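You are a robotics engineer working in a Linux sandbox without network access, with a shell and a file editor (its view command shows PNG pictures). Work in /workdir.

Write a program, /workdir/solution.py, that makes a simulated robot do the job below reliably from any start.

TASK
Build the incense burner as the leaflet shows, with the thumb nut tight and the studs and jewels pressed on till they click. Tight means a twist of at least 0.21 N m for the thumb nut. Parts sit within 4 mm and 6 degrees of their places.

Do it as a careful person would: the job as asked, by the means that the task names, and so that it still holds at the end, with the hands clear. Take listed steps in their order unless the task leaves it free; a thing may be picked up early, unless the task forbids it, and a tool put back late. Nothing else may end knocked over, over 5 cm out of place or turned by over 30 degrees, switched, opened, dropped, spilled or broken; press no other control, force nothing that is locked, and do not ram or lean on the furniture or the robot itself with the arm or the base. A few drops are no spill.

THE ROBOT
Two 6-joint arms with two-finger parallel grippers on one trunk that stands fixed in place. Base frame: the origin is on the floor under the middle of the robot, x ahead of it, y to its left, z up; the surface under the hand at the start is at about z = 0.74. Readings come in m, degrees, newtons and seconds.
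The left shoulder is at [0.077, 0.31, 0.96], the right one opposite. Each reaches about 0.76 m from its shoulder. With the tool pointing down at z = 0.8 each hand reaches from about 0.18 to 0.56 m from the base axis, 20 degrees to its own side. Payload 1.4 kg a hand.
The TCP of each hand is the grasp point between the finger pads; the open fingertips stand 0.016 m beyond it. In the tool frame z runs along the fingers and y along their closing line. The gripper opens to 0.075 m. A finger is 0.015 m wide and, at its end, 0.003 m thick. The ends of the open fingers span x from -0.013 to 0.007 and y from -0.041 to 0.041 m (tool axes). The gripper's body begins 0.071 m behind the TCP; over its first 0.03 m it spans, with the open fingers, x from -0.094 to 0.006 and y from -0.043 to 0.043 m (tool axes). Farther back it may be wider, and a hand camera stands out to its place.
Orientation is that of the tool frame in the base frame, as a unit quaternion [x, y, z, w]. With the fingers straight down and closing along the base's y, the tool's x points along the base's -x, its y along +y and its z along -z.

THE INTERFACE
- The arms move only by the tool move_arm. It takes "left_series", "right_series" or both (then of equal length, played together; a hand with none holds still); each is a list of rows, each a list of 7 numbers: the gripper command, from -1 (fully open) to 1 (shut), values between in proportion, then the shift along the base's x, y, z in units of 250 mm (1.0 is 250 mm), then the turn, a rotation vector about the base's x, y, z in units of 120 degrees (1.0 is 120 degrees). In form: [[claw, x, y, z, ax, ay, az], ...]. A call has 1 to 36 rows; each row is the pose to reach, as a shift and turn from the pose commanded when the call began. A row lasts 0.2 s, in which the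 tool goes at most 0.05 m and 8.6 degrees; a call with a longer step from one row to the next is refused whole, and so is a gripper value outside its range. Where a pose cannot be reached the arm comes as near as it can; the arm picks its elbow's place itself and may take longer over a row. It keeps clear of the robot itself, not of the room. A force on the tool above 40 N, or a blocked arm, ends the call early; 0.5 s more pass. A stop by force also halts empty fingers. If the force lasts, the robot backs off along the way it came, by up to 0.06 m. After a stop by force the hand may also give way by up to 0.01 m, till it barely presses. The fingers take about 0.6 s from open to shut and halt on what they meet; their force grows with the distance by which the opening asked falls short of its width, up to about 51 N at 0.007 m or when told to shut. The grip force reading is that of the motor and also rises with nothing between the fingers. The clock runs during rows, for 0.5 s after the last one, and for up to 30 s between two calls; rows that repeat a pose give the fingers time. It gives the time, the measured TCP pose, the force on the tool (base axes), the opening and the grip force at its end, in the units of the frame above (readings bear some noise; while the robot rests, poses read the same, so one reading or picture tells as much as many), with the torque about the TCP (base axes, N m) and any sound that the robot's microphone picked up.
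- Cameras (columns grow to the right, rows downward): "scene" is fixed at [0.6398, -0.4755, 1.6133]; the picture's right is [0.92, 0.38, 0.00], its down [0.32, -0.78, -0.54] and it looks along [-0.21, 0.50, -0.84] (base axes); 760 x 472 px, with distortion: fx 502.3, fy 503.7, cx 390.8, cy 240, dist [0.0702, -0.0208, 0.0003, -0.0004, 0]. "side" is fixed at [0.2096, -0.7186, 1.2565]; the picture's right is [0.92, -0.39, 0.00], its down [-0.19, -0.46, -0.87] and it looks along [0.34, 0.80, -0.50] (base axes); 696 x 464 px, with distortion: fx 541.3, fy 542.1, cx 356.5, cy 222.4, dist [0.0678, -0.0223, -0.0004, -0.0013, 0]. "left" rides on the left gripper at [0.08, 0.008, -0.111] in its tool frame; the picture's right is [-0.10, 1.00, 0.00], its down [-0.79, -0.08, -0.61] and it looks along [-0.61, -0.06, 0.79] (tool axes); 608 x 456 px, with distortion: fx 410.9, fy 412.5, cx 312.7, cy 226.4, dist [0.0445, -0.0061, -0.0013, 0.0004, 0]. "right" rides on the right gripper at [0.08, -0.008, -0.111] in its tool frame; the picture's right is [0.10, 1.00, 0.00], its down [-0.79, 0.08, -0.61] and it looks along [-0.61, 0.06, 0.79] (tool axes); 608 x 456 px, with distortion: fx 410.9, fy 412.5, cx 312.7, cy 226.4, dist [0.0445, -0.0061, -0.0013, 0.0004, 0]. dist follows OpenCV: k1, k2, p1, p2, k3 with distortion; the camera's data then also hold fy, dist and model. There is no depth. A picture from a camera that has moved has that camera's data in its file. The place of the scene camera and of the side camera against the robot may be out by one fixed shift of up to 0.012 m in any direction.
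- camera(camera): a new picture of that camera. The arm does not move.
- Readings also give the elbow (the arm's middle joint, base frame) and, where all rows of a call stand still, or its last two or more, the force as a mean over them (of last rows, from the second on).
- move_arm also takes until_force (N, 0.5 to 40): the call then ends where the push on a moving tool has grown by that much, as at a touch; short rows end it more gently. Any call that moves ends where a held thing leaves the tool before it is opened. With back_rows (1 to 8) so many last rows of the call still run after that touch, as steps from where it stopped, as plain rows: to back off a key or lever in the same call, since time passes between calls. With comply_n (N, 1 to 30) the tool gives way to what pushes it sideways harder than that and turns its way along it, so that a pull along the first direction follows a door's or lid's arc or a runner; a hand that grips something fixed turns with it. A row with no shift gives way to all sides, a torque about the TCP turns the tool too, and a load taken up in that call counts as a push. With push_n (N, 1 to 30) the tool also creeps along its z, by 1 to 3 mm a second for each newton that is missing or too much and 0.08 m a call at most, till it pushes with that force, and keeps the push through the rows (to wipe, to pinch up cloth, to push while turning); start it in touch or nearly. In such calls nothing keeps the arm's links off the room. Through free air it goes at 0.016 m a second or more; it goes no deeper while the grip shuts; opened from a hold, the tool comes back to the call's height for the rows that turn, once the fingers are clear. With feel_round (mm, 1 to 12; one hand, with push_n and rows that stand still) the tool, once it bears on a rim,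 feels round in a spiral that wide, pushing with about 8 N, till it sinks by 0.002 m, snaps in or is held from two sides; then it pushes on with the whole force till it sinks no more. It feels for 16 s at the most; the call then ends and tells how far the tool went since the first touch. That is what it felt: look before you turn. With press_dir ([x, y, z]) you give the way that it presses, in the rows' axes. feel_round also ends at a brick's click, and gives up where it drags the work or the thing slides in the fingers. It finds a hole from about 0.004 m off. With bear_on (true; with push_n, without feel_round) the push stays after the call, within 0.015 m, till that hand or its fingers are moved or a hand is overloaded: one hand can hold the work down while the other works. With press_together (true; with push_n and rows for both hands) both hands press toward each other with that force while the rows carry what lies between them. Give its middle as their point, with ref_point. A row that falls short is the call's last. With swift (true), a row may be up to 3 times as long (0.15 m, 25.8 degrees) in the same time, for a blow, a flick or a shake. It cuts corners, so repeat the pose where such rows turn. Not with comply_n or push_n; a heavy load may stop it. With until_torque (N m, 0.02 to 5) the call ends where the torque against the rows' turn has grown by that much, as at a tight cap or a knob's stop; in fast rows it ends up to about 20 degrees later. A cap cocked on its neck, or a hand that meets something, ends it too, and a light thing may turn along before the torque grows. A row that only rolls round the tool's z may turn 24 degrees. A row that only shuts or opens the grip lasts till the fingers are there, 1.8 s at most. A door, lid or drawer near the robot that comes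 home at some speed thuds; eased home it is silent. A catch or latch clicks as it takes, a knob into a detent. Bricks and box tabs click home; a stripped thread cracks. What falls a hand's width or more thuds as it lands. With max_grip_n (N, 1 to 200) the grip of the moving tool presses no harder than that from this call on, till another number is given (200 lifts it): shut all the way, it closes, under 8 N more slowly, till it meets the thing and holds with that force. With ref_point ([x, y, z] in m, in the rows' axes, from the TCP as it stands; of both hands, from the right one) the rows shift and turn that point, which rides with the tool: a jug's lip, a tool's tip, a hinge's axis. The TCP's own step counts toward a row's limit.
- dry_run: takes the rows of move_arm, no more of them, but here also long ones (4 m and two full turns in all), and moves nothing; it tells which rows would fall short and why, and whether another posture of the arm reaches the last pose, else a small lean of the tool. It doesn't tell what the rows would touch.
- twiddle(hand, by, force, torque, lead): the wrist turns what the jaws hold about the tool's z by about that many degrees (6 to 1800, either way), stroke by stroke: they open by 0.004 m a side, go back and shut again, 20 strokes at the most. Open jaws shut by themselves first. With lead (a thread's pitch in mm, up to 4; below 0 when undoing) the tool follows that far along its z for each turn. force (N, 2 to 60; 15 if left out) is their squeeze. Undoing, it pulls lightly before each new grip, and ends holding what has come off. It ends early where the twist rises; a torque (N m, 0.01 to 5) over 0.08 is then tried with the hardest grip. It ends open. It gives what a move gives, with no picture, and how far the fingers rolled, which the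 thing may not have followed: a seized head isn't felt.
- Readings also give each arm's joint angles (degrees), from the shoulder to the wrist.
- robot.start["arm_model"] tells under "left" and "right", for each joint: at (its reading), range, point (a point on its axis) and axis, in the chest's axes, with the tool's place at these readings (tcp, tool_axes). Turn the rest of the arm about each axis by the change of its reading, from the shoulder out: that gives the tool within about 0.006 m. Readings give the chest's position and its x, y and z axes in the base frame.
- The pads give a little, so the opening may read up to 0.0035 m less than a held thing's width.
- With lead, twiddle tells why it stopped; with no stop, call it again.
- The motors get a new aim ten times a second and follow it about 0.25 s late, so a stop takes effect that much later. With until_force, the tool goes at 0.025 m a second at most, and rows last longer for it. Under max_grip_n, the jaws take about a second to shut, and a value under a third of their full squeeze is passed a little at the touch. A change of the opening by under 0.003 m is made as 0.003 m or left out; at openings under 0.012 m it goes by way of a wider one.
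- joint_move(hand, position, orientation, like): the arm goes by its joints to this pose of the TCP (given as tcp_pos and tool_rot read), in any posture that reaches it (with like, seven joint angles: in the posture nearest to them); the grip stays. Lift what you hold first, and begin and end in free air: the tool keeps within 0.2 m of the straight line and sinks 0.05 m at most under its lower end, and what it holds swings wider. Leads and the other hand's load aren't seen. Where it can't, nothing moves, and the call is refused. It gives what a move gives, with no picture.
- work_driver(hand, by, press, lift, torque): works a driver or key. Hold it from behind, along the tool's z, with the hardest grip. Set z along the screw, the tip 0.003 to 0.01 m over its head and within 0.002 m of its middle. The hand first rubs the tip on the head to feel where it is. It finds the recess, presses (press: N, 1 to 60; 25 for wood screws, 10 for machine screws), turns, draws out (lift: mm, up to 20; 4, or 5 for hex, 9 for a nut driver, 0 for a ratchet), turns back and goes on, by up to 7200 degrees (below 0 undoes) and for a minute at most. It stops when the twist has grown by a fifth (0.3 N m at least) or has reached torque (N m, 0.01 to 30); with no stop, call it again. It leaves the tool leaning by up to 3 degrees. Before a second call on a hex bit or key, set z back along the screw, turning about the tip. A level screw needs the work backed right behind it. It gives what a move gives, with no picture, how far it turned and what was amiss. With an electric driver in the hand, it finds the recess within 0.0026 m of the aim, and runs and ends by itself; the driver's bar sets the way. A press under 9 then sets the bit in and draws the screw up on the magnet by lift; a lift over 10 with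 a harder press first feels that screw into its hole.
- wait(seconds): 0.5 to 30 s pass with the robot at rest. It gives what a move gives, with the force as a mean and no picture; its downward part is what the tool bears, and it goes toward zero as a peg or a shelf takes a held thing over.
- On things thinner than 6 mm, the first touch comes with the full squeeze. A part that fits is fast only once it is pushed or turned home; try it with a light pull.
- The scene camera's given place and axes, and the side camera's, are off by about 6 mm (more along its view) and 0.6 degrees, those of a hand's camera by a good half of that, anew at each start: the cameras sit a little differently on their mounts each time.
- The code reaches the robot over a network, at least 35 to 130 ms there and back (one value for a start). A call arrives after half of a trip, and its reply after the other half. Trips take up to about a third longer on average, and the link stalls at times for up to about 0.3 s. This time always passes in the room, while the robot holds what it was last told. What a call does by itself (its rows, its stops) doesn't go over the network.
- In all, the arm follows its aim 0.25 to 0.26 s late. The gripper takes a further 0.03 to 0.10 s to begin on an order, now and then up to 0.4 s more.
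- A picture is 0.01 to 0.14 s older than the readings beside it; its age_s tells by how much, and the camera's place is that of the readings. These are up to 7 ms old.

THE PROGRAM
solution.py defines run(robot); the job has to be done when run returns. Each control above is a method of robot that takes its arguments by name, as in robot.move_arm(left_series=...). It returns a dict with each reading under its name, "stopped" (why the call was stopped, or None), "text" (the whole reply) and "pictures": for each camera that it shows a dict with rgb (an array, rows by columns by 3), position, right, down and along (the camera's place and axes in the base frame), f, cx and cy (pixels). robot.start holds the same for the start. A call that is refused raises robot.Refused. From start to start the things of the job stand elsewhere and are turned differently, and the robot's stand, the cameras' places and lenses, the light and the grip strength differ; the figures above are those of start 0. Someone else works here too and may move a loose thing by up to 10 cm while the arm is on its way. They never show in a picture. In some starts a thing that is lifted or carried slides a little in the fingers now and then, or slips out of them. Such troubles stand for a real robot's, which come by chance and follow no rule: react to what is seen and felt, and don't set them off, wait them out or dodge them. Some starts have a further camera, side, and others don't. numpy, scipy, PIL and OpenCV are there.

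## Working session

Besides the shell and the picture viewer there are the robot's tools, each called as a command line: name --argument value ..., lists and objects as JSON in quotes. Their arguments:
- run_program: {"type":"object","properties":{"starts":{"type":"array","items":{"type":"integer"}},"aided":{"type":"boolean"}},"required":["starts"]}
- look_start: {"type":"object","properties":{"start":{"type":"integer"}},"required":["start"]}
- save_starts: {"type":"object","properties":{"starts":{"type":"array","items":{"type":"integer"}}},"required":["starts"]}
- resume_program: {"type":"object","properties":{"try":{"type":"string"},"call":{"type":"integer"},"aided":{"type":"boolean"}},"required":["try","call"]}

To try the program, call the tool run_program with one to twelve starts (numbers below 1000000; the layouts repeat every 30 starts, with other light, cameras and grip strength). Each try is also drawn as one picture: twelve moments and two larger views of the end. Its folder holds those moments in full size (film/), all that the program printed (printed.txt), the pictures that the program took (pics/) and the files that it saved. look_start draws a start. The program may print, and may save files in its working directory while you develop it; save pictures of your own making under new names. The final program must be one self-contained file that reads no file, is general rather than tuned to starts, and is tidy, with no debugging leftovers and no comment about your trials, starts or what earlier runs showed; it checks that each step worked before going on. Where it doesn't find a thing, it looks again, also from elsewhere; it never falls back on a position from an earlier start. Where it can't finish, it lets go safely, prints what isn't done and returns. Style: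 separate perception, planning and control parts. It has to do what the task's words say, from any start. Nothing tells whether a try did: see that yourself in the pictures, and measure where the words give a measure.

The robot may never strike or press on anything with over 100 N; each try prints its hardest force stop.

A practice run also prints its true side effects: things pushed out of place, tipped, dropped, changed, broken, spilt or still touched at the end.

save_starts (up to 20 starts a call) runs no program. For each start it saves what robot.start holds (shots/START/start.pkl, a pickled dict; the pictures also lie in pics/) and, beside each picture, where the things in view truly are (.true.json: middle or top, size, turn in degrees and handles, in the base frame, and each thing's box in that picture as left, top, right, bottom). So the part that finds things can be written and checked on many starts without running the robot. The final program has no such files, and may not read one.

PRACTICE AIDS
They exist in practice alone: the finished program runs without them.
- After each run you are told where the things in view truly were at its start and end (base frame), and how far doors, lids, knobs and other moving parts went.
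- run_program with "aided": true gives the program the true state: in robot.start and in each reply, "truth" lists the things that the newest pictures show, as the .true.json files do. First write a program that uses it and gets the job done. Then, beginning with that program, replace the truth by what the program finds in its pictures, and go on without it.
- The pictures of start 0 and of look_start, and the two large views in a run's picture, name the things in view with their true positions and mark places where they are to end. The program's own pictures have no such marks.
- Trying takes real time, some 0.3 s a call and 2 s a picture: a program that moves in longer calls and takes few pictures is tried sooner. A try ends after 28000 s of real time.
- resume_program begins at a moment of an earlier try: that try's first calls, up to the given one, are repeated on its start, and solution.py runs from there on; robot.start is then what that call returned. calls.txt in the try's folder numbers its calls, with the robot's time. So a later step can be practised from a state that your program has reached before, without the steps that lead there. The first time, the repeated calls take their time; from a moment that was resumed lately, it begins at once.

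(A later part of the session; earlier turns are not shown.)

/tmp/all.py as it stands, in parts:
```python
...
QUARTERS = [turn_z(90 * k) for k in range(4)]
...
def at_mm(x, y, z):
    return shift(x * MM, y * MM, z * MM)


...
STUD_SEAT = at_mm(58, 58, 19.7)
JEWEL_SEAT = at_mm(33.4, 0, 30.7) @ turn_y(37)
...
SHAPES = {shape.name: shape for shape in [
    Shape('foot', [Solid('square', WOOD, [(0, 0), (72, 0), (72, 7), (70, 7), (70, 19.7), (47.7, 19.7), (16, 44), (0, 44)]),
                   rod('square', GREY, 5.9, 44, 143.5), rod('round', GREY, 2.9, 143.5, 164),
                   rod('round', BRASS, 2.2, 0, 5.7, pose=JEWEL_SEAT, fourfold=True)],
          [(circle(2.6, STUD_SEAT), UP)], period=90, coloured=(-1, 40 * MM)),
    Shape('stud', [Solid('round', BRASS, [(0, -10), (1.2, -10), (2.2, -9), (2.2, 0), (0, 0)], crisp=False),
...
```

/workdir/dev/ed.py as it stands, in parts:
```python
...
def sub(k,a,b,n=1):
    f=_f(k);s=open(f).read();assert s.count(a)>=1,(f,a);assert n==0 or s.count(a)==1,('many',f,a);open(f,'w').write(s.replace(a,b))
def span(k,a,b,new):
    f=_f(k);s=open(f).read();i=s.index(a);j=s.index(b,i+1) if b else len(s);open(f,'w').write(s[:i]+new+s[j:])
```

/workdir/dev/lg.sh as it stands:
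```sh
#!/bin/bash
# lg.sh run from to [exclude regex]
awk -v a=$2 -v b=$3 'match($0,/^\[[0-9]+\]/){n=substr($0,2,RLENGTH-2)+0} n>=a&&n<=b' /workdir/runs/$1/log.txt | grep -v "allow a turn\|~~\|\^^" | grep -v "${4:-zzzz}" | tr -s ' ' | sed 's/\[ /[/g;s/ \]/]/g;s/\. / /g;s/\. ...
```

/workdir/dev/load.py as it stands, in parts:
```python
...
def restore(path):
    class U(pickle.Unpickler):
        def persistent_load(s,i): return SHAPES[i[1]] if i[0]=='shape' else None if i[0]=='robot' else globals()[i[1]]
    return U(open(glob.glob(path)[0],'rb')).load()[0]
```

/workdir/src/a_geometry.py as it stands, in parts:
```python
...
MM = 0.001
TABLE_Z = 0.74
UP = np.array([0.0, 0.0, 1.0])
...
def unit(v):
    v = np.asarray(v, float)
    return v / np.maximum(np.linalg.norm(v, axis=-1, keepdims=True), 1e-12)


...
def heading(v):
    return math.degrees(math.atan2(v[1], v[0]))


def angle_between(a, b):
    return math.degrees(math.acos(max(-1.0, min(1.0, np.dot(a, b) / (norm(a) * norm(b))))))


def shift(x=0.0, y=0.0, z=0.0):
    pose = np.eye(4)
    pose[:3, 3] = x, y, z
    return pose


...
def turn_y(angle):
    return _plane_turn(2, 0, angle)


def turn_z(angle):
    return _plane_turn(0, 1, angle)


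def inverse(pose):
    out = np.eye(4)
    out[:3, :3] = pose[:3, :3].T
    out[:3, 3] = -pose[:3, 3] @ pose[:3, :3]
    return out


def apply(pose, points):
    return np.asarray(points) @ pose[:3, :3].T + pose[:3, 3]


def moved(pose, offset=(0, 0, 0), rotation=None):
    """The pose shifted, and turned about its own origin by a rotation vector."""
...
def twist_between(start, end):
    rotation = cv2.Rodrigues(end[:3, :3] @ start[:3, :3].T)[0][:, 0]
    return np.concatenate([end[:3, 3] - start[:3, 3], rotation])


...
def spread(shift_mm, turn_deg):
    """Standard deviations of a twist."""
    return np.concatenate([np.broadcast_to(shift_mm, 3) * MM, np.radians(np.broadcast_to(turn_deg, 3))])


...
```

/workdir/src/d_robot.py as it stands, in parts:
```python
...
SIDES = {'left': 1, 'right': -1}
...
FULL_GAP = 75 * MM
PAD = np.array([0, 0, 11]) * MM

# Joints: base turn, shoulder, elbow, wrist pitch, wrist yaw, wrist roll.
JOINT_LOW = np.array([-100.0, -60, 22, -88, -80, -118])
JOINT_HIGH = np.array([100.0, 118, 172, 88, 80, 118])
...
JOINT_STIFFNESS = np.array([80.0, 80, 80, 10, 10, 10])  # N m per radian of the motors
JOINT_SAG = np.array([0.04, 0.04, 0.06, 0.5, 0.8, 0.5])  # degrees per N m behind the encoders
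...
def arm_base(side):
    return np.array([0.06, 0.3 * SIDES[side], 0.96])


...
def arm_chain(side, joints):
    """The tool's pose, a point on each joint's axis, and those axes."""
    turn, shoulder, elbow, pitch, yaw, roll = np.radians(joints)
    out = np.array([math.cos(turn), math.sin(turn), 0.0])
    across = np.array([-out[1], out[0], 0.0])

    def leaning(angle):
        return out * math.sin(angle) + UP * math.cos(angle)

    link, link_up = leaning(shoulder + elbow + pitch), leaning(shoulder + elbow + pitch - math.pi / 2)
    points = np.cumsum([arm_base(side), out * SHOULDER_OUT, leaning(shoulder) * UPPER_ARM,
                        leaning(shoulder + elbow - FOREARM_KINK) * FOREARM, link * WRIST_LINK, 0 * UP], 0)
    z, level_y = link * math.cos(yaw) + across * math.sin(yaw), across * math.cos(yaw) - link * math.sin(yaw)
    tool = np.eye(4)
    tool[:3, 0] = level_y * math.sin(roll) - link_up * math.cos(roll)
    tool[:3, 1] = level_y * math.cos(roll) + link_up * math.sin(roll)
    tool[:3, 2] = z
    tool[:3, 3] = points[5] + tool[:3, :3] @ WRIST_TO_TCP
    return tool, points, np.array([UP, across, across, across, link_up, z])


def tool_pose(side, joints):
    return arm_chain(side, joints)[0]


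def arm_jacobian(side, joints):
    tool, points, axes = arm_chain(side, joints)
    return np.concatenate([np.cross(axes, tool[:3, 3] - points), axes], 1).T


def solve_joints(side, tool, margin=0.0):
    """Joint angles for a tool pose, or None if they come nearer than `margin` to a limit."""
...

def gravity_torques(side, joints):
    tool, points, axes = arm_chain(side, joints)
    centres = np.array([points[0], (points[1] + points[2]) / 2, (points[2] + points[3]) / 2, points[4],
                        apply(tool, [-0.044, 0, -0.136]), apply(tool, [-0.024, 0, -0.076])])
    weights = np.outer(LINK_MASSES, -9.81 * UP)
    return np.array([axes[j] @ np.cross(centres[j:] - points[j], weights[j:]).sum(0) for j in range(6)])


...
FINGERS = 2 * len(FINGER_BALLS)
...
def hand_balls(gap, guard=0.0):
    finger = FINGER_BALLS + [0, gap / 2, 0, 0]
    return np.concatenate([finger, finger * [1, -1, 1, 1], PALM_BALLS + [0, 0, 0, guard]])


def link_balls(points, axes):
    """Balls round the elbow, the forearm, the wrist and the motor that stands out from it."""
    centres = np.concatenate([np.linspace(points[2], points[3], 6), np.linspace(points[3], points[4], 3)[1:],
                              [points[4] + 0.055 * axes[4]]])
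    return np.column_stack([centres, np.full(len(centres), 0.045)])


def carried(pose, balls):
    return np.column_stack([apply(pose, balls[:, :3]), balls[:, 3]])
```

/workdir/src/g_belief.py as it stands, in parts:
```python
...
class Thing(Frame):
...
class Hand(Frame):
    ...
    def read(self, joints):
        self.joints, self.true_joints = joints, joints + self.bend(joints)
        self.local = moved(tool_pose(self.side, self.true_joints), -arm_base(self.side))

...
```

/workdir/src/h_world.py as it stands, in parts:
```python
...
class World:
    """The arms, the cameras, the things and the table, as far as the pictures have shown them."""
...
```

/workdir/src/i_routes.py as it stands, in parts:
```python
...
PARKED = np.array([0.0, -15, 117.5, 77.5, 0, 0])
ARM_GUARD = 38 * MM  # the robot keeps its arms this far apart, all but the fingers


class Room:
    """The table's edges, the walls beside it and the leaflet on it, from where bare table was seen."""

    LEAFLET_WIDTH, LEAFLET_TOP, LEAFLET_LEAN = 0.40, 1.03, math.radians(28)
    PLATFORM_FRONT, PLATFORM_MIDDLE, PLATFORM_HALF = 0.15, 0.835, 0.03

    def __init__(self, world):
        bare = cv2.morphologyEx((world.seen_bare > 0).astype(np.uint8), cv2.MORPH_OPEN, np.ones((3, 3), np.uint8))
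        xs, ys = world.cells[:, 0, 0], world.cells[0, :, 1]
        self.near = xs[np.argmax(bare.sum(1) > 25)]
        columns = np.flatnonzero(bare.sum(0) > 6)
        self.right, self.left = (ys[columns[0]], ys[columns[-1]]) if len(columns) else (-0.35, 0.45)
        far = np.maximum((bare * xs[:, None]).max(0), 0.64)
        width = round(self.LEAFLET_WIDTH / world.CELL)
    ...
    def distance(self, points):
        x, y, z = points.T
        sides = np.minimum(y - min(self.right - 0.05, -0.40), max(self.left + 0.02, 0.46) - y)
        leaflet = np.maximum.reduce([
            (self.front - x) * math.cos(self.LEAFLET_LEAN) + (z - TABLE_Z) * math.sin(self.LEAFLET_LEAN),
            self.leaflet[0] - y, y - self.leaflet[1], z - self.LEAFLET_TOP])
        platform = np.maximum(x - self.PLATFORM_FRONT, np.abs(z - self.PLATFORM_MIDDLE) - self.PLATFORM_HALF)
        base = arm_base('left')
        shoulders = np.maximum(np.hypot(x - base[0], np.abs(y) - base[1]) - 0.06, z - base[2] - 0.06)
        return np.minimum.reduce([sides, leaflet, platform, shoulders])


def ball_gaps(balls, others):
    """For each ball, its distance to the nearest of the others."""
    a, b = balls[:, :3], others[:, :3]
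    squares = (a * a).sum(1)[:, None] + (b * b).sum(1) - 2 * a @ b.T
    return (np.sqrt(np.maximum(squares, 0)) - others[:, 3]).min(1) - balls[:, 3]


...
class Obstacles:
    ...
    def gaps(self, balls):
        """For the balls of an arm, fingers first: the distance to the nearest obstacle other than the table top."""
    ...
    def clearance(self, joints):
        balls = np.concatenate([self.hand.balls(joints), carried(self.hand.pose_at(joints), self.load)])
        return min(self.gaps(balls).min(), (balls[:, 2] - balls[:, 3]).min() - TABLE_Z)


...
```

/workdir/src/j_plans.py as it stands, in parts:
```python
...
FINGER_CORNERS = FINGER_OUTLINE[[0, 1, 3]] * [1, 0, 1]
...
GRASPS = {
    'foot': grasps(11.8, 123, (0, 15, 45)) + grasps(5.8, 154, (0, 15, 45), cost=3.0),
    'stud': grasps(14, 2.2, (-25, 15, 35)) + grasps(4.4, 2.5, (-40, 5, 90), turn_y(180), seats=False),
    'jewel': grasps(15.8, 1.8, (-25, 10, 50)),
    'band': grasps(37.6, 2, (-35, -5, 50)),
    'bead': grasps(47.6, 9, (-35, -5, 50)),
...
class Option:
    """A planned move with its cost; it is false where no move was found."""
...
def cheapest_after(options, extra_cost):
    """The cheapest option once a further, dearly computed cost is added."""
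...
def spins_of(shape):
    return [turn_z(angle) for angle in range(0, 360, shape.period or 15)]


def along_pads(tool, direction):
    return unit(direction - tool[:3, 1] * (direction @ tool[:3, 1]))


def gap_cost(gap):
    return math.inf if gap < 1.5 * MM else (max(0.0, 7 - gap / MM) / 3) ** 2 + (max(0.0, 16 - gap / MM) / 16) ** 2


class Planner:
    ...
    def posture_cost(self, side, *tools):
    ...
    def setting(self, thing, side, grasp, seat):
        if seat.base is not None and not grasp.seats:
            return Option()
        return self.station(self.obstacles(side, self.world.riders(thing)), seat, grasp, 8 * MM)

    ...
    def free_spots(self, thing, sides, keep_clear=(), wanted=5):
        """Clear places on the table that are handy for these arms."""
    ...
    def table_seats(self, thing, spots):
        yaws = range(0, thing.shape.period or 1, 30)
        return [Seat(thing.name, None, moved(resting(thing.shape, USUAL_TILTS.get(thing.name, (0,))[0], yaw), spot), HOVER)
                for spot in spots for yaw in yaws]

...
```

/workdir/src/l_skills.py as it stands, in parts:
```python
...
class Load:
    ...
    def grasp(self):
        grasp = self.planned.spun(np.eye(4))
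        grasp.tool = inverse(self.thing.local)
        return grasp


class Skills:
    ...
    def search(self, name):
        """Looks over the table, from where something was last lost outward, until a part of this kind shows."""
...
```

```bash
cd /workdir; cat dev/load.py; python3 -c "
import pickle,re,collections
d=pickle.load(open('runs/027_start100/dry.pkl','rb'))
c=collections.Counter(re.sub(r'\d+\.\d+','X',x[3]) for x in d)
for k,v in c.most_common(7): print(v,k[:420])
"
```

```text
import glob,pickle,time,sys
for f in sorted(glob.glob('/workdir/src/*.py')): exec(compile(open(f).read(),f,'exec'))
np.set_printoptions(precision=2,suppress=True,linewidth=200)
def entries(run):
    for t,c,r,l in pickle.load(open(f'/workdir/runs/{run}/log.pkl','rb')):
        p=Picture(c,r['pictures'][c]);p.raw=r['pictures'][c]['rgb'];p.tag=t;p.l=l;p.run=run
        if c in SIDES:
            p.tool=pose_from_reading(l[c+'_tcp_pos'],l[c+'_tool_rot']);p.q=joints_from_reading(c,l[c+'_joint angles'])
            p.mask_fingers(inverse(p.tool)@p.nominal,l[c+'_finger_gap'])
        yield p
def draw(p,pix,sc=3,pad=12,size=None,cols=None):
    lo=np.maximum(pix.min(0)-pad,0).astype(int);hi=np.minimum(pix.max(0)+pad,[p.width,p.height]).astype(int)
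    if size: sc=size/max(hi-lo)
    im=(255*(np.clip(p.rgb[lo[1]:hi[1],lo[0]:hi[0],::-1],0,255)/255.)**.65).astype(np.uint8)
    im=cv2.resize(im,None,fx=sc,fy=sc,interpolation=cv2.INTER_CUBIC)
    for i,u in enumerate((pix-lo+.5)*sc-.5): cv2.circle(im,(int(u[0]*16),int(u[1]*16)),14,(0,255,0) if cols is None or cols[i] else (0,0,255),-1,cv2.LINE_AA,4)
    return im
def sheet(ims,cols,out='/workdir/dev/v.png'):
    h=max(i.shape[0] for i in ims); w=max(i.shape[1] for i in ims)
    ims=[cv2.copyMakeBorder(i,0,h-i.shape[0],0,w-i.shape[1],0) for i in ims]
    while len(ims)%cols: ims.append(np.zeros_like(ims[0]))
    cv2.imwrite(out,np.vstack([np.hstack(ims[i:i+cols]) for i in range(0,len(ims),cols)]))
def label(im,t): cv2.putText(im,t,(2,12),0,.42,(0,255,255),1);return im
RUNS6=['006_start%d'%s for s in (0,1,3,7,9,17,21,44)]
exec(open('/workdir/dev/dims.py').read())
def viewer(p,shape):
    def at(T):
        m=shape.outline(inverse(T)[:3,3]);k=p.shows(apply(T,m[0]));return [c[k] for c in m]
    return at
def true_pose(t):
    n=NAMES[t['name']];c=t['centre']
    return shift(c[0],c[1],c[2]-t['size'][2]/2 if abs(c[2]-t['size'][2]/2-.74)>.002 else .74)@turn_z(t['yaw'])
def cam_prior(p,cam,T,sd=spread(4,2.5),own=spread(1,1)):
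    L=lever(T[:3,3]-p.tool[:3,3]);C=L@np.diag(sd**2)@L.T+np.diag(own**2);A=twist_axes(cam[:3,:3].T);return A@C@A.T
def restore(path):
    class U(pickle.Unpickler):
        def persistent_load(s,i): return SHAPES[i[1]] if i[0]=='shape' else None if i[0]=='robot' else globals()[i[1]]
    return U(open(glob.glob(path)[0],'rb')).load()[0]
102 left hand would fall short: row 3 (row 3: the arm would meet the robot's body; short by X m and X degrees; no clear posture reaches the last pose from here)
101 right hand would fall short: row 3 (row 3: the arm would meet the robot's body; short by X m and X degrees; no clear posture reaches the last pose from here)
99 every row is in reach
29 left hand would fall short: row 3 (row 3: the arm would meet the robot's body; short by X m and X degrees; no clear posture reaches the last pose from here; it does with the tool turned by [-X, X, -X] degrees about the base axes)
24 right hand would fall short: row 3 (row 3: the arm would meet the robot's body; short by X m and X degrees; no clear posture reaches the last pose from here; it does with the tool turned by [-X, X, X] degrees about the base axes)
11 right hand would fall short: row 3 (row 3: the arm would meet the robot's body; short by X m and X degrees; no clear posture reaches the last pose from here; it does with the tool turned by [-X, X, -X] degrees about the base axes)
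11 left hand would fall short: row 3 (row 3: the arm would meet the robot's body; short by X m and X degrees; no clear posture reaches the last pose from here; it does with the tool turned by [X, X, -X] degrees about the base axes)
```

```bash
cd /workdir; cat > dev/t13.py <<'E'
exec(open('/workdir/dev/load.py').read())
import re
d=pickle.load(open('/workdir/runs/027_start100/dry.pkl','rb'))
R=[]
for side,p,q,t in d:
    m=re.search(r"short: row 3 \(row 3: the arm would meet the robot's body; short by ([\d.]+) m",t)
    if m: b=moved(q,unit((p-q)[:3,3])*float(m[1]))
    elif 'every' in t: b=q
    else: continue
    j=solve_joints(side,b,-10)
    if j is None: continue
    tool,pts,ax=arm_chain(side,j)
    B=np.concatenate([carried(tool,hand_balls(.075)),link_balls(pts,ax)])
    x,y,z,r=B.T
    dx,dz=x-.146,np.abs(z-.835)-.025
    g=np.hypot(np.maximum(dx,0),np.maximum(dz,0))+np.minimum(np.maximum(dx,dz),0)-r
    i=g.argmin();R.append((bool(m),i-FINGERS,g[i]/MM,*(B[i,:3]/MM),j[4],j[5]))
R=np.array(R)
for hit in (1,0):
  for i in np.unique(R[:,1]):
    S=R[(R[:,0]==hit)&(R[:,1]==i)]
    if len(S): print(hit,i,len(S),np.percentile(S[:,2],[0,10,50,90,100]).round())
S=R[(R[:,0]==1)&(R[:,1]==21)];S=S[np.argsort(S[:,5])]
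print(S[::6,2:6].round().astype(int).tolist())
E
python dev/t13.py
```

```text
1 -82.0 2 [19. 19. 20. 20. 20.]
1 -74.0 1 [18. 18. 18. 18. 18.]
1 -69.0 2 [16. 16. 17. 18. 18.]
1 -65.0 2 [11. 11. 13. 15. 16.]
1 -64.0 2 [10. 10. 13. 16. 16.]
1 -60.0 1 [15. 15. 15. 15. 15.]
1 -55.0 1 [11. 11. 11. 11. 11.]
1 -54.0 7 [12. 13. 16. 18. 19.]
1 -50.0 2 [11. 11. 13. 14. 14.]
1 -49.0 6 [11. 11. 15. 20. 22.]
1 -46.0 4 [ 4.  7. 14. 16. 16.]
1 -45.0 11 [17. 19. 21. 23. 24.]
1 -44.0 1 [17. 17. 17. 17. 17.]
1 -42.0 8 [19. 20. 29. 32. 34.]
1 -41.0 2 [19. 19. 19. 19. 19.]
1 -37.0 1 [19. 19. 19. 19. 19.]
1 -34.0 1 [5. 5. 5. 5. 5.]
1 -33.0 1 [16. 16. 16. 16. 16.]
1 -28.0 1 [22. 22. 22. 22. 22.]
1 -24.0 1 [16. 16. 16. 16. 16.]
1 -23.0 2 [14. 19. 39. 58. 63.]
1 -19.0 1 [11. 11. 11. 11. 11.]
1 -18.0 3 [ 7.  8. 14. 18. 19.]
1 -13.0 4 [17. 18. 20. 51. 64.]
1 -9.0 3 [ 6.  8. 13. 15. 16.]
1 -8.0 10 [ 8. 12. 18. 20. 20.]
1 -4.0 13 [14. 17. 21. 22. 24.]
1 -3.0 1 [17. 17. 17. 17. 17.]
1 -1.0 8 [19. 21. 25. 32. 35.]
1 0.0 1 [20. 20. 20. 20. 20.]
1 12.0 7 [15. 23. 31. 36. 37.]
1 15.0 11 [12. 14. 20. 27. 31.]
1 19.0 2 [0. 0. 1. 2. 3.]
1 20.0 4 [4. 4. 6. 7. 7.]
1 21.0 134 [-17.  -6.   6.  17.  81.]
1 27.0 19 [10. 13. 18. 20. 22.]
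1 28.0 18 [-3. -2.  9. 17. 19.]
1 29.0 14 [-8. -6.  2. 11. 12.]
0 -82.0 20 [13. 18. 33. 71. 92.]
0 -80.0 1 [5. 5. 5. 5. 5.]
0 -79.0 3 [12. 22. 65. 65. 65.]
0 -78.0 1 [55. 55. 55. 55. 55.]
0 -69.0 3 [22. 24. 34. 38. 39.]
0 -59.0 1 [17. 17. 17. 17. 17.]
0 -55.0 1 [28. 28. 28. 28. 28.]
0 -54.0 1 [26. 26. 26. 26. 26.]
0 -49.0 4 [17. 21. 35. 49. 52.]
0 -46.0 1 [29. 29. 29. 29. 29.]
0 -41.0 20 [-0. 11. 41. 60. 67.]
0 -40.0 3 [14. 20. 42. 44. 44.]
0 -39.0 1 [14. 14. 14. 14. 14.]
0 -38.0 3 [29. 33. 46. 54. 56.]
0 -29.0 1 [23. 23. 23. 23. 23.]
0 -28.0 1 [32. 32. 32. 32. 32.]
0 -13.0 1 [36. 36. 36. 36. 36.]
0 -8.0 4 [26. 27. 28. 30. 30.]
0 -4.0 2 [24. 25. 27. 29. 29.]
0 3.0 1 [22. 22. 22. 22. 22.]
0 19.0 2 [ 6.  7. 12. 16. 18.]
0 21.0 22 [-11.   5.  25.  60.  78.]
0 28.0 2 [-3.  1. 13. 25. 28.]
[[10, 170, -246, 780], [8, 173, 51, 786], [9, 176, 9, 790], [6, 177, -171, 795], [17, 189, -35, 798], [9, 183, 40, 806], [-1, 173, 311, 819], [6, 180, 231, 827], [5, 179, -139, 836], [9, 183, -17, 846], [-2, 172, -243, 848], [7, 181, -45, 854], [13, 187, -92, 860], [-1, 173, 30, 863], [3, 177, 266, 867], [-3, 167, 154, 873], [-13, 132, 260, 875], [2, 170, 20, 878], [-4, 49, 82, 884], [0, 148, -37, 888], [16, 172, -127, 895], [22, 119, 295, 910], [79, 124, -237, 967]]
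```

```bash
cd /workdir; sed -n '90,95p' runs/026_start103/calls.txt; grep -c snap runs/026_start104/log.txt; cat src/c_parts.py; sed -n '/^class Hand/,/^class Belief/p' src/g_belief.py; grep -n "TILTS" src/f_detect.py | head
```

```text
90 147.6 s move_arm
91 147.7 s camera
92 149.4 s move_arm
93 150.8 s move_arm
94 151.7 s move_arm
95 156.2 s move_arm
4
STUD_SEAT = at_mm(58, 58, 19.7)
JEWEL_SEAT = at_mm(33.4, 0, 30.7) @ turn_y(37)
WINDOW = at_mm(38, 0, 50) @ turn_y(96.3)


def body_rim(inset):
    corners = [(43.5, inset - 43.5, 99.7), (43.5, -33, 99.7), (42.4, -22, 89.6)]
    line = np.array(corners + [(x, -y, z) for x, y, z in corners[::-1]]) - [inset, 0, 0]
    return line * MM, UP


SHAPES = {shape.name: shape for shape in [
    Shape('foot', [Solid('square', WOOD, [(0, 0), (72, 0), (72, 7), (70, 7), (70, 19.7), (47.7, 19.7), (16, 44), (0, 44)]),
                   rod('square', GREY, 5.9, 44, 143.5), rod('round', GREY, 2.9, 143.5, 164),
                   rod('round', BRASS, 2.2, 0, 5.7, pose=JEWEL_SEAT, fourfold=True)],
          [(circle(2.6, STUD_SEAT), UP)], period=90, coloured=(-1, 40 * MM)),
    Shape('stud', [Solid('round', BRASS, [(0, -10), (1.2, -10), (2.2, -9), (2.2, 0), (0, 0)], crisp=False),
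                   Solid('round', BRASS, [(0, 0), (7, 0), (7, 7.6), (0.3, 12), (0, 12)])]),
    Shape('jewel', [rod('round', BRASS, 7.9, 0, 8),
                    Solid('round', RED, [(0, 8), (6.9, 8), (3.8, 12), (0, 12)], crisp=False)]),
    Shape('band', [bored(BRASS, 9, [(14, 0), (18.8, 1.3), (18.8, 8.7), (14, 10)])]),
    Shape('bead', [bored(CREAM, 8.9, [(11.3, 0), (17.5, 3.3), (21.7, 8), (23.8, 12.5), (23.8, 19.5), (21.7, 24),
                                      (17.5, 28.7), (11.3, 32)], 0.4)]),
    Shape('neck', [bored(WOOD, 8.9, [(13, 0), (13, 8), (27.7, 14.7), (27.7, 24)])]),
    Shape('capital', [Solid('square', WOOD, [(6.5, 0), (41.7, 0), (42, 10), (23.4, 10), (23.5, 26), (6.5, 26)])],
          period=90),
    Shape('washer', [bored(GREY, 3.4, [(12.9, 0), (12.9, 6)])], coloured=(5 * MM, 1)),
    Shape('nut', [rod('round', GREY, 14.4, 6.5, 14.6, bore=3.2), rod('round', GREY, 6, 0, 6.5, bore=3.2, outlined=False)],
          coloured=(14 * MM, 1)),
    Shape('body', [Solid('square', CREAM, [(24.6, 0), (32.3, 0), (42.4, 89.6), (34.7, 89.6)]),
                   rod('square', CREAM, 3, 89.6, 99, pose=at_mm(39.5, 37, 0), stretch=2, fourfold=True, outlined=False)],
          [body_rim(0), body_rim(7.7), (circle(10.8, WINDOW), WINDOW[:3, 2])], period=90, edges_below=88 * MM),
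    Shape('liner', [Solid('square', BRASS, [(0, 0), (25.4, 0), (29.2, 36), (28.2, 36), (24.6, 1.5), (0, 1.5)]),
                    rod('square', BRASS, 7.4, 35, 36, pose=at_mm(36.6, 0, 0), stretch=7.8, fourfold=True)], period=90),
    Shape('grate', [rod('round', GREY, 21, 0, 1.5), rod('round', GREY, 4, 1.5, 9, outlined=False),
                    rod('round', GREY, 6.3, 9, 21)]),
    Shape('lid', [Solid('square', BRASS, [(0, 0), (26, 0), (26, 7.6), (30.5, 7.6), (30.5, 8.2), (7.9, 30), (0, 30)]),
                  Solid('round', BRASS, [(0, 30), (5.4, 30), (5.4, 34), (8.7, 36.4), (8.7, 46.8), (0.5, 53), (0, 53)])],
          period=90),
    Shape('strip', [rod('square', CREAM, 15, 0, 12, stretch=65)], period=180),
]}
COUNTS = {name: {'stud': 4, 'jewel': 4, 'band': 2}.get(name, 1) for name in SHAPES}


class Hand(Frame):
    """The true tool frame: the joints' readings plus unknown offsets and the sag under gravity."""

    def __init__(self, side):
        super().__init__(Frame(None, shift(*arm_base(side))), np.eye(4))
        self.side, self.gap = side, FULL_GAP
        self.joints, self.offsets = np.zeros(6), np.zeros(6)

    def bend(self, joints):
        return self.offsets + JOINT_SAG * gravity_torques(self.side, joints)

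    def read(self, joints):
        self.joints, self.true_joints = joints, joints + self.bend(joints)
        self.local = moved(tool_pose(self.side, self.true_joints), -arm_base(self.side))

    def sensitivity(self):
        return arm_jacobian(self.side, self.true_joints)

    def correct(self, change):
        self.offsets = self.offsets + np.degrees(change)
        self.read(self.joints)

    @property
    def stand(self):
        """Carries the arm's model to where the arm truly stands."""
        return self.parent.local @ shift(*-arm_base(self.side))

    def pose_at(self, joints):
        return self.stand @ tool_pose(self.side, joints + self.bend(joints))

    def joints_for(self, pose, margin=0.0):
        """The readings at which the tool truly has this pose, or None if it is out of reach."""
        joints = solve_joints(self.side, inverse(self.stand) @ pose, -10)
        if joints is None or joint_margin(joints - self.offsets) < margin:
            return None
        return joints - self.bend(joints - self.offsets)

    def balls(self, joints=None, gap=None):
        tool, points, axes = arm_chain(self.side, self.true_joints + (0 if joints is None else joints - self.joints))
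        hand = carried(tool, hand_balls(self.gap if gap is None else gap))
        return carried(self.stand, np.concatenate([hand, link_balls(points, axes)]))


class Belief:
18:USUAL_TILTS = {'stud': (145, 90)}
19:FALLEN_TILTS = {'stud': (63,), 'jewel': (90, 128, 180), 'band': (90,), 'bead': (45, 90), 'neck': (45, 180),
```

```bash
cd /workdir; cp -r src dev/src_ctx5a; PYTHONPATH=dev python - <<'E'
from ed import *
sub('d','''def gravity_torques(side, joints):''','''def leaning(side, joints, force):
    """The joints' aim with which the pads, kept where `joints` bring them, push with a force."""
    pad = tool_pose(side, joints)[:3, :3] @ PAD
    torques = arm_jacobian(side, joints).T @ np.concatenate([force, np.cross(pad, force)])
    return joints + np.degrees(torques / JOINT_STIFFNESS) + JOINT_SAG * torques


def gravity_torques(side, joints):''')
s=open('src/d_robot.py').read().replace('''    def leaning(angle):''','''    def slanting(angle):''').replace('leaning(shoulder','slanting(shoulder')
s=s.rstrip('\n')+'''


def arm_balls(side, joints, gap):
    tool, points, axes = arm_chain(side, joints)
    return np.concatenate([carried(tool, hand_balls(gap)), link_balls(points, axes)])


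def body_distance(points):
    """From the robot's platform and shoulders."""
    (x, y, z), base = points.T, arm_base('left')
    platform = np.hypot(np.maximum(x - 0.146, 0), np.maximum(np.abs(z - 0.835) - 0.025, 0))
    shoulders = np.maximum(np.hypot(x - base[0], np.abs(y) - base[1]), z - base[2]) - 0.045
    return np.minimum(platform, shoulders)


def body_room(side, joints, gap):
    """How much nearer to its own body the robot would let an arm's aim come."""
    balls = arm_balls(side, joints, gap)
    return (body_distance(balls[:, :3]) - balls[:, 3]).min() - BODY_GUARD


'''
s=s.replace('''PAD = np.array([0, 0, 11]) * MM
''','''PAD = np.array([0, 0, 11]) * MM
ARM_GUARD = 38 * MM  # the robot keeps its arms this far apart, all but the fingers
BODY_GUARD = 18 * MM  # and this far from its body
''')
open('src/d_robot.py','w').write(s)
sub('i','''ARM_GUARD = 38 * MM  # the robot keeps its arms this far apart, all but the fingers
''','')
sub('i','''    PLATFORM_FRONT, PLATFORM_MIDDLE, PLATFORM_HALF = 0.15, 0.835, 0.03
''','')
span('i','''        platform = np.maximum(x - self.PLATFORM_FRONT''','''def ball_gaps''','''        return np.minimum.reduce([sides, leaflet, body_distance(points)])


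''')
sub('i','''        return min(self.gaps(balls).min(), (balls[:, 2] - balls[:, 3]).min() - TABLE_Z)''','''        return min(self.gaps(balls).min(), (balls[:, 2] - balls[:, 3]).min() - TABLE_Z,
                   2 * body_room(self.hand.side, joints, self.hand.gap))''')
sub('g','''        tool, points, axes = arm_chain(self.side, self.true_joints + (0 if joints is None else joints - self.joints))
        hand = carried(tool, hand_balls(self.gap if gap is None else gap))
        return carried(self.stand, np.concatenate([hand, link_balls(points, axes)]))''','''        joints = self.true_joints + (0 if joints is None else joints - self.joints)
        return carried(self.stand, arm_balls(self.side, joints, self.gap if gap is None else gap))''')
E
cat dev/ed.py; grep -n "def ball_gaps" -B4 src/i_routes.py
cat > dev/t14.py <<'E'
exec(open('/workdir/dev/load.py').read())
W=World()
class R: pass
P=Planner(W,None)
foot=SHAPES['foot']
def push_dir(away): return -(turn_z(heading(away)) @ turn_y(min(angle_between(away, UP), 16)))[:3, 2]
def cost(name,F,local,rise,force,sides=SIDES):
    pose=F@local;away=pose[:3,2];opts=[]
    for side in sides:
        for g in GRASPS[name][::2]:
            if g.seats:
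                for spin in spins_of(SHAPES[name]):
                    tool=pose@spin@g.tool;lift=along_pads(tool,away)*rise
                    opts.append(Option(g.cost+P.posture_cost(side,tool,moved(tool,lift))+(tool[:3,1]@away/.6)**2,side=side,tool=tool,lift=lift,g=g))
    def extra(o):
        j=solve_joints(o.side,o.tool,-10);w=o.g.width
        room=min(body_room(o.side,q,w) for q in (solve_joints(o.side,moved(o.tool,o.lift),-10),j,leaning(o.side,j,push_dir(away)*force/2),leaning(o.side,j,push_dir(away)*force)))
        B=arm_balls(o.side,j,w+.008);B[FINGERS:,3]+=.006;B[:,:3]+=unit(o.lift)*.005
        return gap_cost(room/2)+gap_cost((foot.distance(apply(inverse(F),B[:,:3]))-B[:,3]).min())
    return cheapest_after(opts,extra).cost
for yaw in (0,45):
  for y in (0,.06,.12):
    for x in (.32,.35,.38,.41):
        F=shift(x,y,TABLE_Z)@turn_z(yaw)
        print(yaw,x,y,'stud',np.round([cost('stud',F,q@STUD_SEAT,.025,30) for q in QUARTERS],1),'jewel',np.round([cost('jewel',F,q@JEWEL_SEAT,.022,30) for q in QUARTERS],1),'nut %.1f'%cost('nut',F,at_mm(0,0,152),.026,22),'R stud',np.round([cost('stud',F,q@STUD_SEAT,.025,30,['right']) for q in QUARTERS],1))
E
time python dev/t14.py
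```

```text
import glob
def _f(k): return glob.glob(f'/workdir/src/{k}*')[0] if len(k)<3 else '/workdir/'+k
def sub(k,a,b,n=1):
    f=_f(k);s=open(f).read();assert s.count(a)>=1,(f,a);assert n==0 or s.count(a)==1,('many',f,a);open(f,'w').write(s.replace(a,b))
def span(k,a,b,new):
    f=_f(k);s=open(f).read();i=s.index(a);j=s.index(b,i+1) if b else len(s);open(f,'w').write(s[:i]+new+s[j:])
36-            self.leaflet[0] - y, y - self.leaflet[1], z - self.LEAFLET_TOP])
37-        return np.minimum.reduce([sides, leaflet, body_distance(points)])
38-
39-
40:def ball_gaps(balls, others):
0 0.32 0 stud [0.3 0.5 0.5 0.3] jewel [0.7 0.7 5.5 0.7] nut 0.5 R stud [0.3 0.5 1.5 0.3]
0 0.35 0 stud [0.3 0.4 0.4 0.3] jewel [1.3 0.6 2.3 0.6] nut 0.8 R stud [0.3 0.4 0.8 0.3]
0 0.38 0 stud [0.3 0.3 0.3 0.3] jewel [1.4 0.7 0.7 0.7] nut 1.2 R stud [0.3 0.3 0.6 0.3]
0 0.41 0 stud [0.3 0.3 0.3 0.3] jewel [2.6 0.6 0.6 0.6] nut 1.8 R stud [0.6 0.3 0.5 0.3]
0 0.32 0.06 stud [0.3 0.4 0.5 0.3] jewel [0.7 0.8 4.5 0.6] nut 0.1 R stud [0.4 0.4 1.4 0.3]
0 0.35 0.06 stud [0.3 0.3 0.4 0.3] jewel [0.7 0.7 1.7 0.6] nut 0.3 R stud [0.6 0.3 0.7 0.3]
0 0.38 0.06 stud [0.3 0.3 0.3 0.3] jewel [1.3 0.7 0.7 0.6] nut 0.6 R stud [0.7 0.3 0.5 0.3]
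0 0.41 0.06 stud [0.3 0.3 0.3 0.3] jewel [1.4 0.6 0.6 0.6] nut 0.9 R stud [2.9 0.3 0.4 0.3]
0 0.32 0.12 stud [0.3 0.3 0.5 0.3] jewel [0.6 0.9 4.  0.5] nut 0.0 R stud [1.  0.3 1.4 0.3]
0 0.35 0.12 stud [0.3 0.7 0.4 0.3] jewel [0.7 0.7 1.4 0.5] nut 0.0 R stud [4.6 0.7 0.6 0.3]
0 0.38 0.12 stud [0.3 0.7 0.4 0.3] jewel [0.8 0.7 0.7 0.5] nut 0.2 R stud [inf 0.7 0.5 0.3]
0 0.41 0.12 stud [0.3 0.5 0.3 0.3] jewel [1.3 0.7 0.6 0.5] nut 0.5 R stud [inf 0.5 0.4 0.4]
45 0.32 0 stud [0.3 1.3 0.3 0.3] jewel [0.6 0.9 0.9 0.6] nut 0.5 R stud [0.3 1.3 0.6 0.3]
45 0.35 0 stud [0.3 0.5 0.3 0.3] jewel [0.6 0.6 0.6 0.6] nut 0.8 R stud [0.3 0.5 0.5 0.3]
45 0.38 0 stud [0.3 0.4 0.3 0.3] jewel [0.6 0.4 0.4 0.6] nut 1.2 R stud [0.3 0.4 0.4 0.3]
45 0.41 0 stud [0.3 0.4 0.3 0.3] jewel [0.6 0.4 0.4 0.6] nut 1.8 R stud [0.3 0.4 0.3 0.3]
45 0.32 0.06 stud [0.3 1.2 0.3 0.3] jewel [0.6 0.9 0.9 0.7] nut 0.1 R stud [0.3 1.2 0.5 0.3]
45 0.35 0.06 stud [0.4 0.4 0.3 0.3] jewel [0.6 0.6 0.6 0.6] nut 0.3 R stud [0.4 0.4 0.4 0.3]
45 0.38 0.06 stud [0.3 0.4 0.3 0.3] jewel [0.6 0.8 0.4 0.6] nut 0.6 R stud [0.6 0.4 0.4 0.6]
45 0.41 0.06 stud [0.3 0.4 0.3 0.3] jewel [0.6 0.4 0.3 0.9] nut 0.9 R stud [0.6 0.4 0.4 0.6]
45 0.32 0.12 stud [0.6 0.8 0.3 0.3] jewel [0.6 1.5 1.  0.7] nut 0.0 R stud [0.6 0.8 0.5 0.6]
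45 0.35 0.12 stud [0.4 0.3 0.3 0.3] jewel [0.6 1.3 0.5 0.7] nut 0.0 R stud [1.1 0.3 0.4 0.6]
45 0.38 0.12 stud [0.3 0.3 0.3 0.3] jewel [0.6 1.5 0.4 0.9] nut 0.2 R stud [1.8 0.3 0.4 1.1]
45 0.41 0.12 stud [0.3 0.3 0.3 0.3] jewel [0.5 0.7 0.3 0.9] nut 0.5 R stud [2.2 0.3 0.4 1.3]
real	0m10.098s
user	0m10.069s
sys	0m0.020s
```

```bash
cd /workdir; head -22 src/a_geometry.py; ls runs/026_start104/cp | head -8; cat > /tmp/t.py <<'E'
exec(open('/workdir/dev/load.py').read())
job,=restore('/workdir/runs/026_start104/cp/0039_stud*')
L=job.skills.loads['right'];print(twist_between(L.planned.tool,L.grasp.tool)/spread(1,1))
print(apply(L.grasp.tool,FINGER_CORNERS)[:,2]/MM)
P=job.planner;th=L.thing
sp=P.free_spots(th,['right'],[Thing(job.world.foot.shape,job.site)]);print(sp)
for s in P.table_seats(th,sp): print(P.setting(th,'right',L.grasp,s).cost,P.setting(th,'right',L.planned,s).cost)
E
python /tmp/t.py;  N=40 W=150 dev/lg.sh 026_start104 28 39 "SETB\|SKIP"
```

```text
"""Builds the incense burner of the leaflet with two arms.

Sections: geometry, the kit's shapes, the robot's model, perception, planning,
control, and the steps of the job. Lengths are metres and angles degrees,
except in the shape tables (millimetres) and in twists (radians).
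"""
import collections
import functools
import itertools
import math
import os

os.environ.setdefault('OPENBLAS_NUM_THREADS', '1')

import cv2
import numpy as np

cv2.setNumThreads(1)

# =============================================================================
# Geometry
# =============================================================================
0025_stud_t51.3.pkl
0027_stud_t54.4.pkl
0039_jewel_t71.0.pkl
0039_stud_t71.0.pkl
0086_jewel_t129.8.pkl
0123_jewel_t173.3.pkl
0156_jewel_t213.6.pkl
0198_band_t267.3.pkl
[ 0.42  0.69 -1.95 -1.39  0.86  0.  ]
[37.45  4.32 -0.09]
[array([ 0.32, -0.1 ,  0.  ]), array([ 0.4 , -0.28,  0.  ]), array([ 0.4 , -0.38,  0.  ]), array([ 0.38, -0.44,  0.  ]), array([ 0.36, -0.32,  0.  ])]
inf 0.5962644641022095
inf 0.38507451339207915
inf 0.26390007246553177
inf 0.2884222000761092
inf 0.41064363629816225
[30] fit right jewel n247 sup 0.65 surprise 0.8 [-1 -0.2 0.9 0 0.1 -0]
[30] fit right jewel n248 sup 0.66 surprise 1.1 [-1.4 -1.1 2.1 0.3 -0.1 0]
[31] nudge r [-0.2 -0.2 26] -> [0.9 2.7 1.6 0.3 -0.2 0] F [-1.0, 0.4, 0.4]
[32] fit right jewel n245 sup 0.68 surprise 0.7 [-0.2 -0.4 0.8 0.1 0 -0]
[32] fit right jewel n245 sup 0.68 surprise 0.8 [-0.2 -0.4 0.9 0.1 0 -0]
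[33] nudge r [1.1 3.1 0.9] -> [-0.8 -2.1 -3.8 -0.6 0.1 -0] F [0.4, -1.3, 0.2]
[34] nudge r [-0.8 -2.1 6.2] -> [1.6 2 3.9 0.6 -0.3 -0.1] F [-0.5, 0.1, 0.4]
[35] nudge r [1.6 2 3.9] -> [0.1 -0.7 -0.9 0.1 -0 0] F [-0.7, -0.9, 1.2]
[36] gap r 0.0 -> 14.7 58.3
[37] fit right jewel n191 sup 0.61 surprise 1.7 [-0.3 -0.4 1 1.4 -1 -0]
[37] fit right jewel n202 sup 0.65 surprise 0.9 [-0.5 -0.8 1.8 3.4 -2.5 -0]
[39] fit right jewel n207 sup 0.65 surprise 0.7 [-0.2 -0.4 0.5 0.2 0.1 0]
[39] fit right jewel n209 sup 0.68 surprise 0.9 [-0.8 -1.7 1.9 0.3 0.2 0]
[39] ## move foot left cost 0.3 tilt 20 [496 70 822] to [330 90 740] 
```

```bash
cd /workdir; python3 -c "
import json,glob
seen={}
for f in glob.glob('shots/[0-3]/pics/*scene*.true.json'):
    d=json.load(open(f))
    for t in (d if isinstance(d,list) else d.get('things',d)): seen[t['name']]=t['size']
print(seen)"; cat src/e_picture.py | sed -n '/^class Outline/,/^def find_mount/p' | head -150; python dev/v.py 6 026s104:30_jewel,32_jewel,39_jewel,189_jewel,198_jewel,95_jewel 026s102:231_stud,243_stud,142_stud,96_stud 026s104:372_nut,378_nut
```

```text
{'burner foot': [0.144, 0.144, 0.164], 'brass band': [0.038, 0.036, 0.01], 'turned bead': [0.048, 0.046, 0.032], 'flared neck': [0.056, 0.053, 0.024], 'square capital': [0.084, 0.084, 0.026], 'thick washer': [0.026, 0.025, 0.006], 'burner body': [0.087, 0.087, 0.1], 'brass liner': [0.088, 0.088, 0.036], 'iron grate': [0.042, 0.042, 0.021], 'pierced lid': [0.061, 0.061, 0.053], 'thumb nut': [0.029, 0.029, 0.015], 'brass corner stud': [0.014, 0.014, 0.022], 'red jewel': [0.016, 0.015, 0.012]}
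class Outline:
    """Edge points of a model, as a picture should show them, and how they move with the model's pose."""

    def __init__(self, picture, pose, points, tangents, outward):
        placed = apply(pose, points)
        self.pixels = picture.project(placed)
        slopes = (picture.project(placed[:, None] + np.eye(3) * 1e-5) - self.pixels[:, None]) / 1e-5
        along = unit(np.einsum('nk,nkj->nj', tangents @ pose[:3, :3].T, slopes))
        self.normals = along[:, ::-1] * [1, -1]
        by_shift = np.einsum('nkj,nj->nk', slopes, self.normals)
        swelling = np.sign(np.einsum('nk,nk->n', by_shift, outward @ pose[:3, :3].T))
        self.jacobian = np.column_stack([by_shift, np.cross(placed - pose[:3, 3], by_shift), swelling])

    def match(self, picture, reach):
        """For each point, the offset of the edge that answers to it, and a weight from 0 to 1."""
        offsets = np.arange(-reach - 1, reach + 1.01, 0.5)
        strength = picture.edge_strength(self.pixels, self.normals, offsets)
        left, middle, right = strength[:, :-2], strength[:, 1:-1], strength[:, 2:]
        peaks = middle * ((middle >= left) & (middle > right))
        best = (peaks / (peaks + 0.5) * np.exp(-0.5 * (offsets[1:-1] / (0.6 * reach)) ** 2)).argmax(1)
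        a, b, c, peak = (v[np.arange(len(best)), best] for v in (left, middle, right, peaks))
        between = np.clip(0.5 * (a - c) / np.minimum(a - 2 * b + c, -1e-9), -0.5, 0.5)
        return offsets[1:-1][best] + 0.5 * between, peak ** 2 / (peak ** 2 + 0.15 ** 2)


class Fit:
    """A pose in a camera's frame at which a model's outline lies on the picture's edges."""

    INDEPENDENT_POINTS = 30
    PIXEL_NOISE = 0.5
    SWELLING = 0.35

    def __init__(self, picture, outline_at, start, prior, covariance, reaches=(7, 5, 3, 2, 2)):
        self.pose, self.support, self.count = start, 0.0, 0
        self.information, self.pull = np.zeros((6, 6)), np.zeros(6)
        stiffness = np.zeros((7, 7))
        stiffness[:6, :6], stiffness[6, 6] = np.linalg.inv(covariance), self.SWELLING ** -2
        swelling = 0.0
        for number, reach in enumerate(reaches):
            if number in (0, len(reaches) - 2):
                model = outline_at(self.pose)
                self.count = len(model[0])
            if self.count < 12:
                return
            self.outline = Outline(picture, self.pose, *model)
            offsets, weights = self.outline.match(picture, reach)
            jacobian = self.outline.jacobian
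            away = np.append(twist_between(prior, self.pose), 0)
            step = np.append(np.zeros(6), swelling)
            share = min(1.0, self.INDEPENDENT_POINTS / (weights.sum() + 1e-6)) / self.PIXEL_NOISE ** 2
            for scale in (reach / 2, reach / 3, reach / 4):
                misses = offsets - jacobian @ step
                trust = share * weights / (1 + (misses / scale) ** 2)
                normal, pull = jacobian.T @ (jacobian * trust[:, None]), jacobian.T @ (offsets * trust)
                step = np.linalg.solve(normal + stiffness, pull - stiffness @ away)
            self.pose, swelling = twisted(self.pose, step[:6]), step[6]
        self.misses, self.weights = offsets - jacobian @ step, weights
        self.support = float(np.mean(weights * np.exp(-0.5 * (self.misses / 0.9) ** 2)))
        coupling = normal[:6, 6] / (normal[6, 6] + stiffness[6, 6])
        self.information = normal[:6, :6] - np.outer(coupling, normal[6, :6])
        self.pull = pull[:6] - coupling * pull[6] - self.information @ step[:6]
        away = twist_between(prior, self.pose)
        self.surprise = math.sqrt(away @ stiffness[:6, :6] @ away)
        self.merit = self.support - 0.003 * self.surprise ** 2


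def edge_maps(picture, low, high, tolerance):
    """For eight edge directions, how well a patch of the picture shows such an edge near each pixel."""
    patch = picture.rgb[low[1]:high[1], low[0]:high[0]]
    hue = unit(patch + 2).astype(np.float32)
    slopes = [cv2.Sobel(patch, cv2.CV_32F, *order, scale=0.25) for order in ((1, 0), (0, 1))]
    lighter = [np.einsum('ijk,ijk->ij', s, hue) for s in slopes]
    scale = (cv2.blur(patch, (9, 9)).mean(2) + 30) ** 2
    xx, xy, yy = ((12 * np.einsum('ijk,ijk->ij', slopes[i], slopes[j]) - 11 * lighter[i] * lighter[j]) / scale
                  for i, j in ((0, 0), (0, 1), (1, 1)))
    power = np.sqrt((xx - yy) ** 2 + 4 * xy ** 2) + 1e-9
    clear = power / (power + 0.15 ** 2)
    window = np.ones((2 * int(tolerance / 2) + 1,) * 2, np.uint8)
    maps = np.zeros((8, patch.shape[0] + 2, patch.shape[1] + 2), np.float32)
    for k in range(8):
        agreement = ((xx - yy) * math.cos(k * math.pi / 4) + 2 * xy * math.sin(k * math.pi / 4)) / power
        near = cv2.dilate(clear * np.maximum(agreement, 0) ** 3, window)
        maps[k, 1:-1, 1:-1] = cv2.GaussianBlur(near, (0, 0), 0.5 * tolerance)
    return maps


def search_outline(picture, model, pose, covariance, wanted=3, sigmas=3.0):
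    """Poses, within the prior's spread, at which the model's outline lies best on edges."""
    picked = np.linspace(0, len(model[0]) - 1, min(len(model[0]), 90)).astype(int)
    points, tangents, outward = (column[picked] for column in model)
    outline = Outline(picture, pose, points, tangents, outward)
    root = np.linalg.cholesky(covariance)
    flow = np.stack([picture.project(apply(twisted(pose, 0.01 * twist), points)) - outline.pixels
                     for twist in root.T], -1) / 0.01
    _, singular, basis = np.linalg.svd(flow.mean(0))
    sliding, bending = basis[:2], basis[2:]
    _, amplitude, mix = np.linalg.svd((flow @ bending.T).reshape(-1, 4) / math.sqrt(len(points)), False)
    bending = mix @ bending

    def lattice(sizes, cell):
        axes = [np.arange(-int(sigmas * s / cell), int(sigmas * s / cell) + 1) * cell / max(s, 1e-9) for s in sizes]
        nodes = np.stack(np.meshgrid(*axes), -1).reshape(-1, len(sizes))
        return nodes[np.linalg.norm(nodes, axis=1) <= sigmas]

    tolerance = 1.5
    while True:
        slides, bends = lattice(singular, tolerance) @ sliding, lattice(amplitude, 1.3 * tolerance) @ bending
        if len(slides) * len(bends) < 15000:
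            break
        tolerance *= 1.25
    shifts, shapes = slides @ flow.mean(0).T, outline.pixels + np.einsum('njk,bk->bnj', flow, bends)
    limit = np.array([picture.width, picture.height])
    low = np.clip(shapes.min((0, 1)) + shifts.min(0) - 4, 0, limit - 4).astype(int)
    high = np.clip(shapes.max((0, 1)) + shifts.max(0) + 5, low + 4, limit).astype(int)
    maps = edge_maps(picture, low, high, tolerance)
    bins = np.round(np.arctan2(outline.normals[:, 1], outline.normals[:, 0]) * 8 / math.pi).astype(int) % 8
    scores = np.empty((len(bends), len(slides)))
    for i, pixels in enumerate(shapes):
        cells = np.clip(pixels + shifts[:, None] - low + 1.5, 0, high - low + 1).astype(int)
        scores[i] = maps[bins, cells[..., 1], cells[..., 0]].mean(1)
    scores -= 0.004 * ((bends ** 2).sum(1)[:, None] + (slides ** 2).sum(1))
    found, top = [], scores.max()
    while len(found) < wanted and scores.max() > max(0.75 * top, 0.05):
        i, j = np.unravel_index(scores.argmax(), scores.shape)
        found.append(twisted(pose, root @ (bends[i] + slides[j])))
        alike = np.sqrt(((shapes - shapes[i]) ** 2).sum(2).mean(1)) < 2.2 * tolerance
        scores[np.ix_(alike, np.linalg.norm(shifts - shifts[j], axis=1) < 2.2 * tolerance)] = -1
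    return found


def fit_outline(picture, outline_at, pose, covariance, rounds=3):
    """The best fit of a model near a prior pose, or None if too little of it is in view."""
    best, centre, region = None, pose, covariance
    for _ in range(rounds):
        model = outline_at(centre)
        starts = search_outline(picture, model, centre, region) if len(model[0]) >= 12 else []
        fits = [Fit(picture, outline_at, start, pose, covariance) for start in starts]
        fit = max((f for f in fits if f.support > 0), key=lambda f: f.merit, default=None)
        if fit is None or (best is not None and fit.merit < best.merit + 0.015):
            break
        best, centre = fit, fit.pose
        slopes = fit.outline.jacobian[:, :6]
        region = np.linalg.inv(np.linalg.inv(covariance) + slopes.T @ slopes / len(slopes) / 1.2 ** 2)
    return best


def find_mount(shots, nominal):
```

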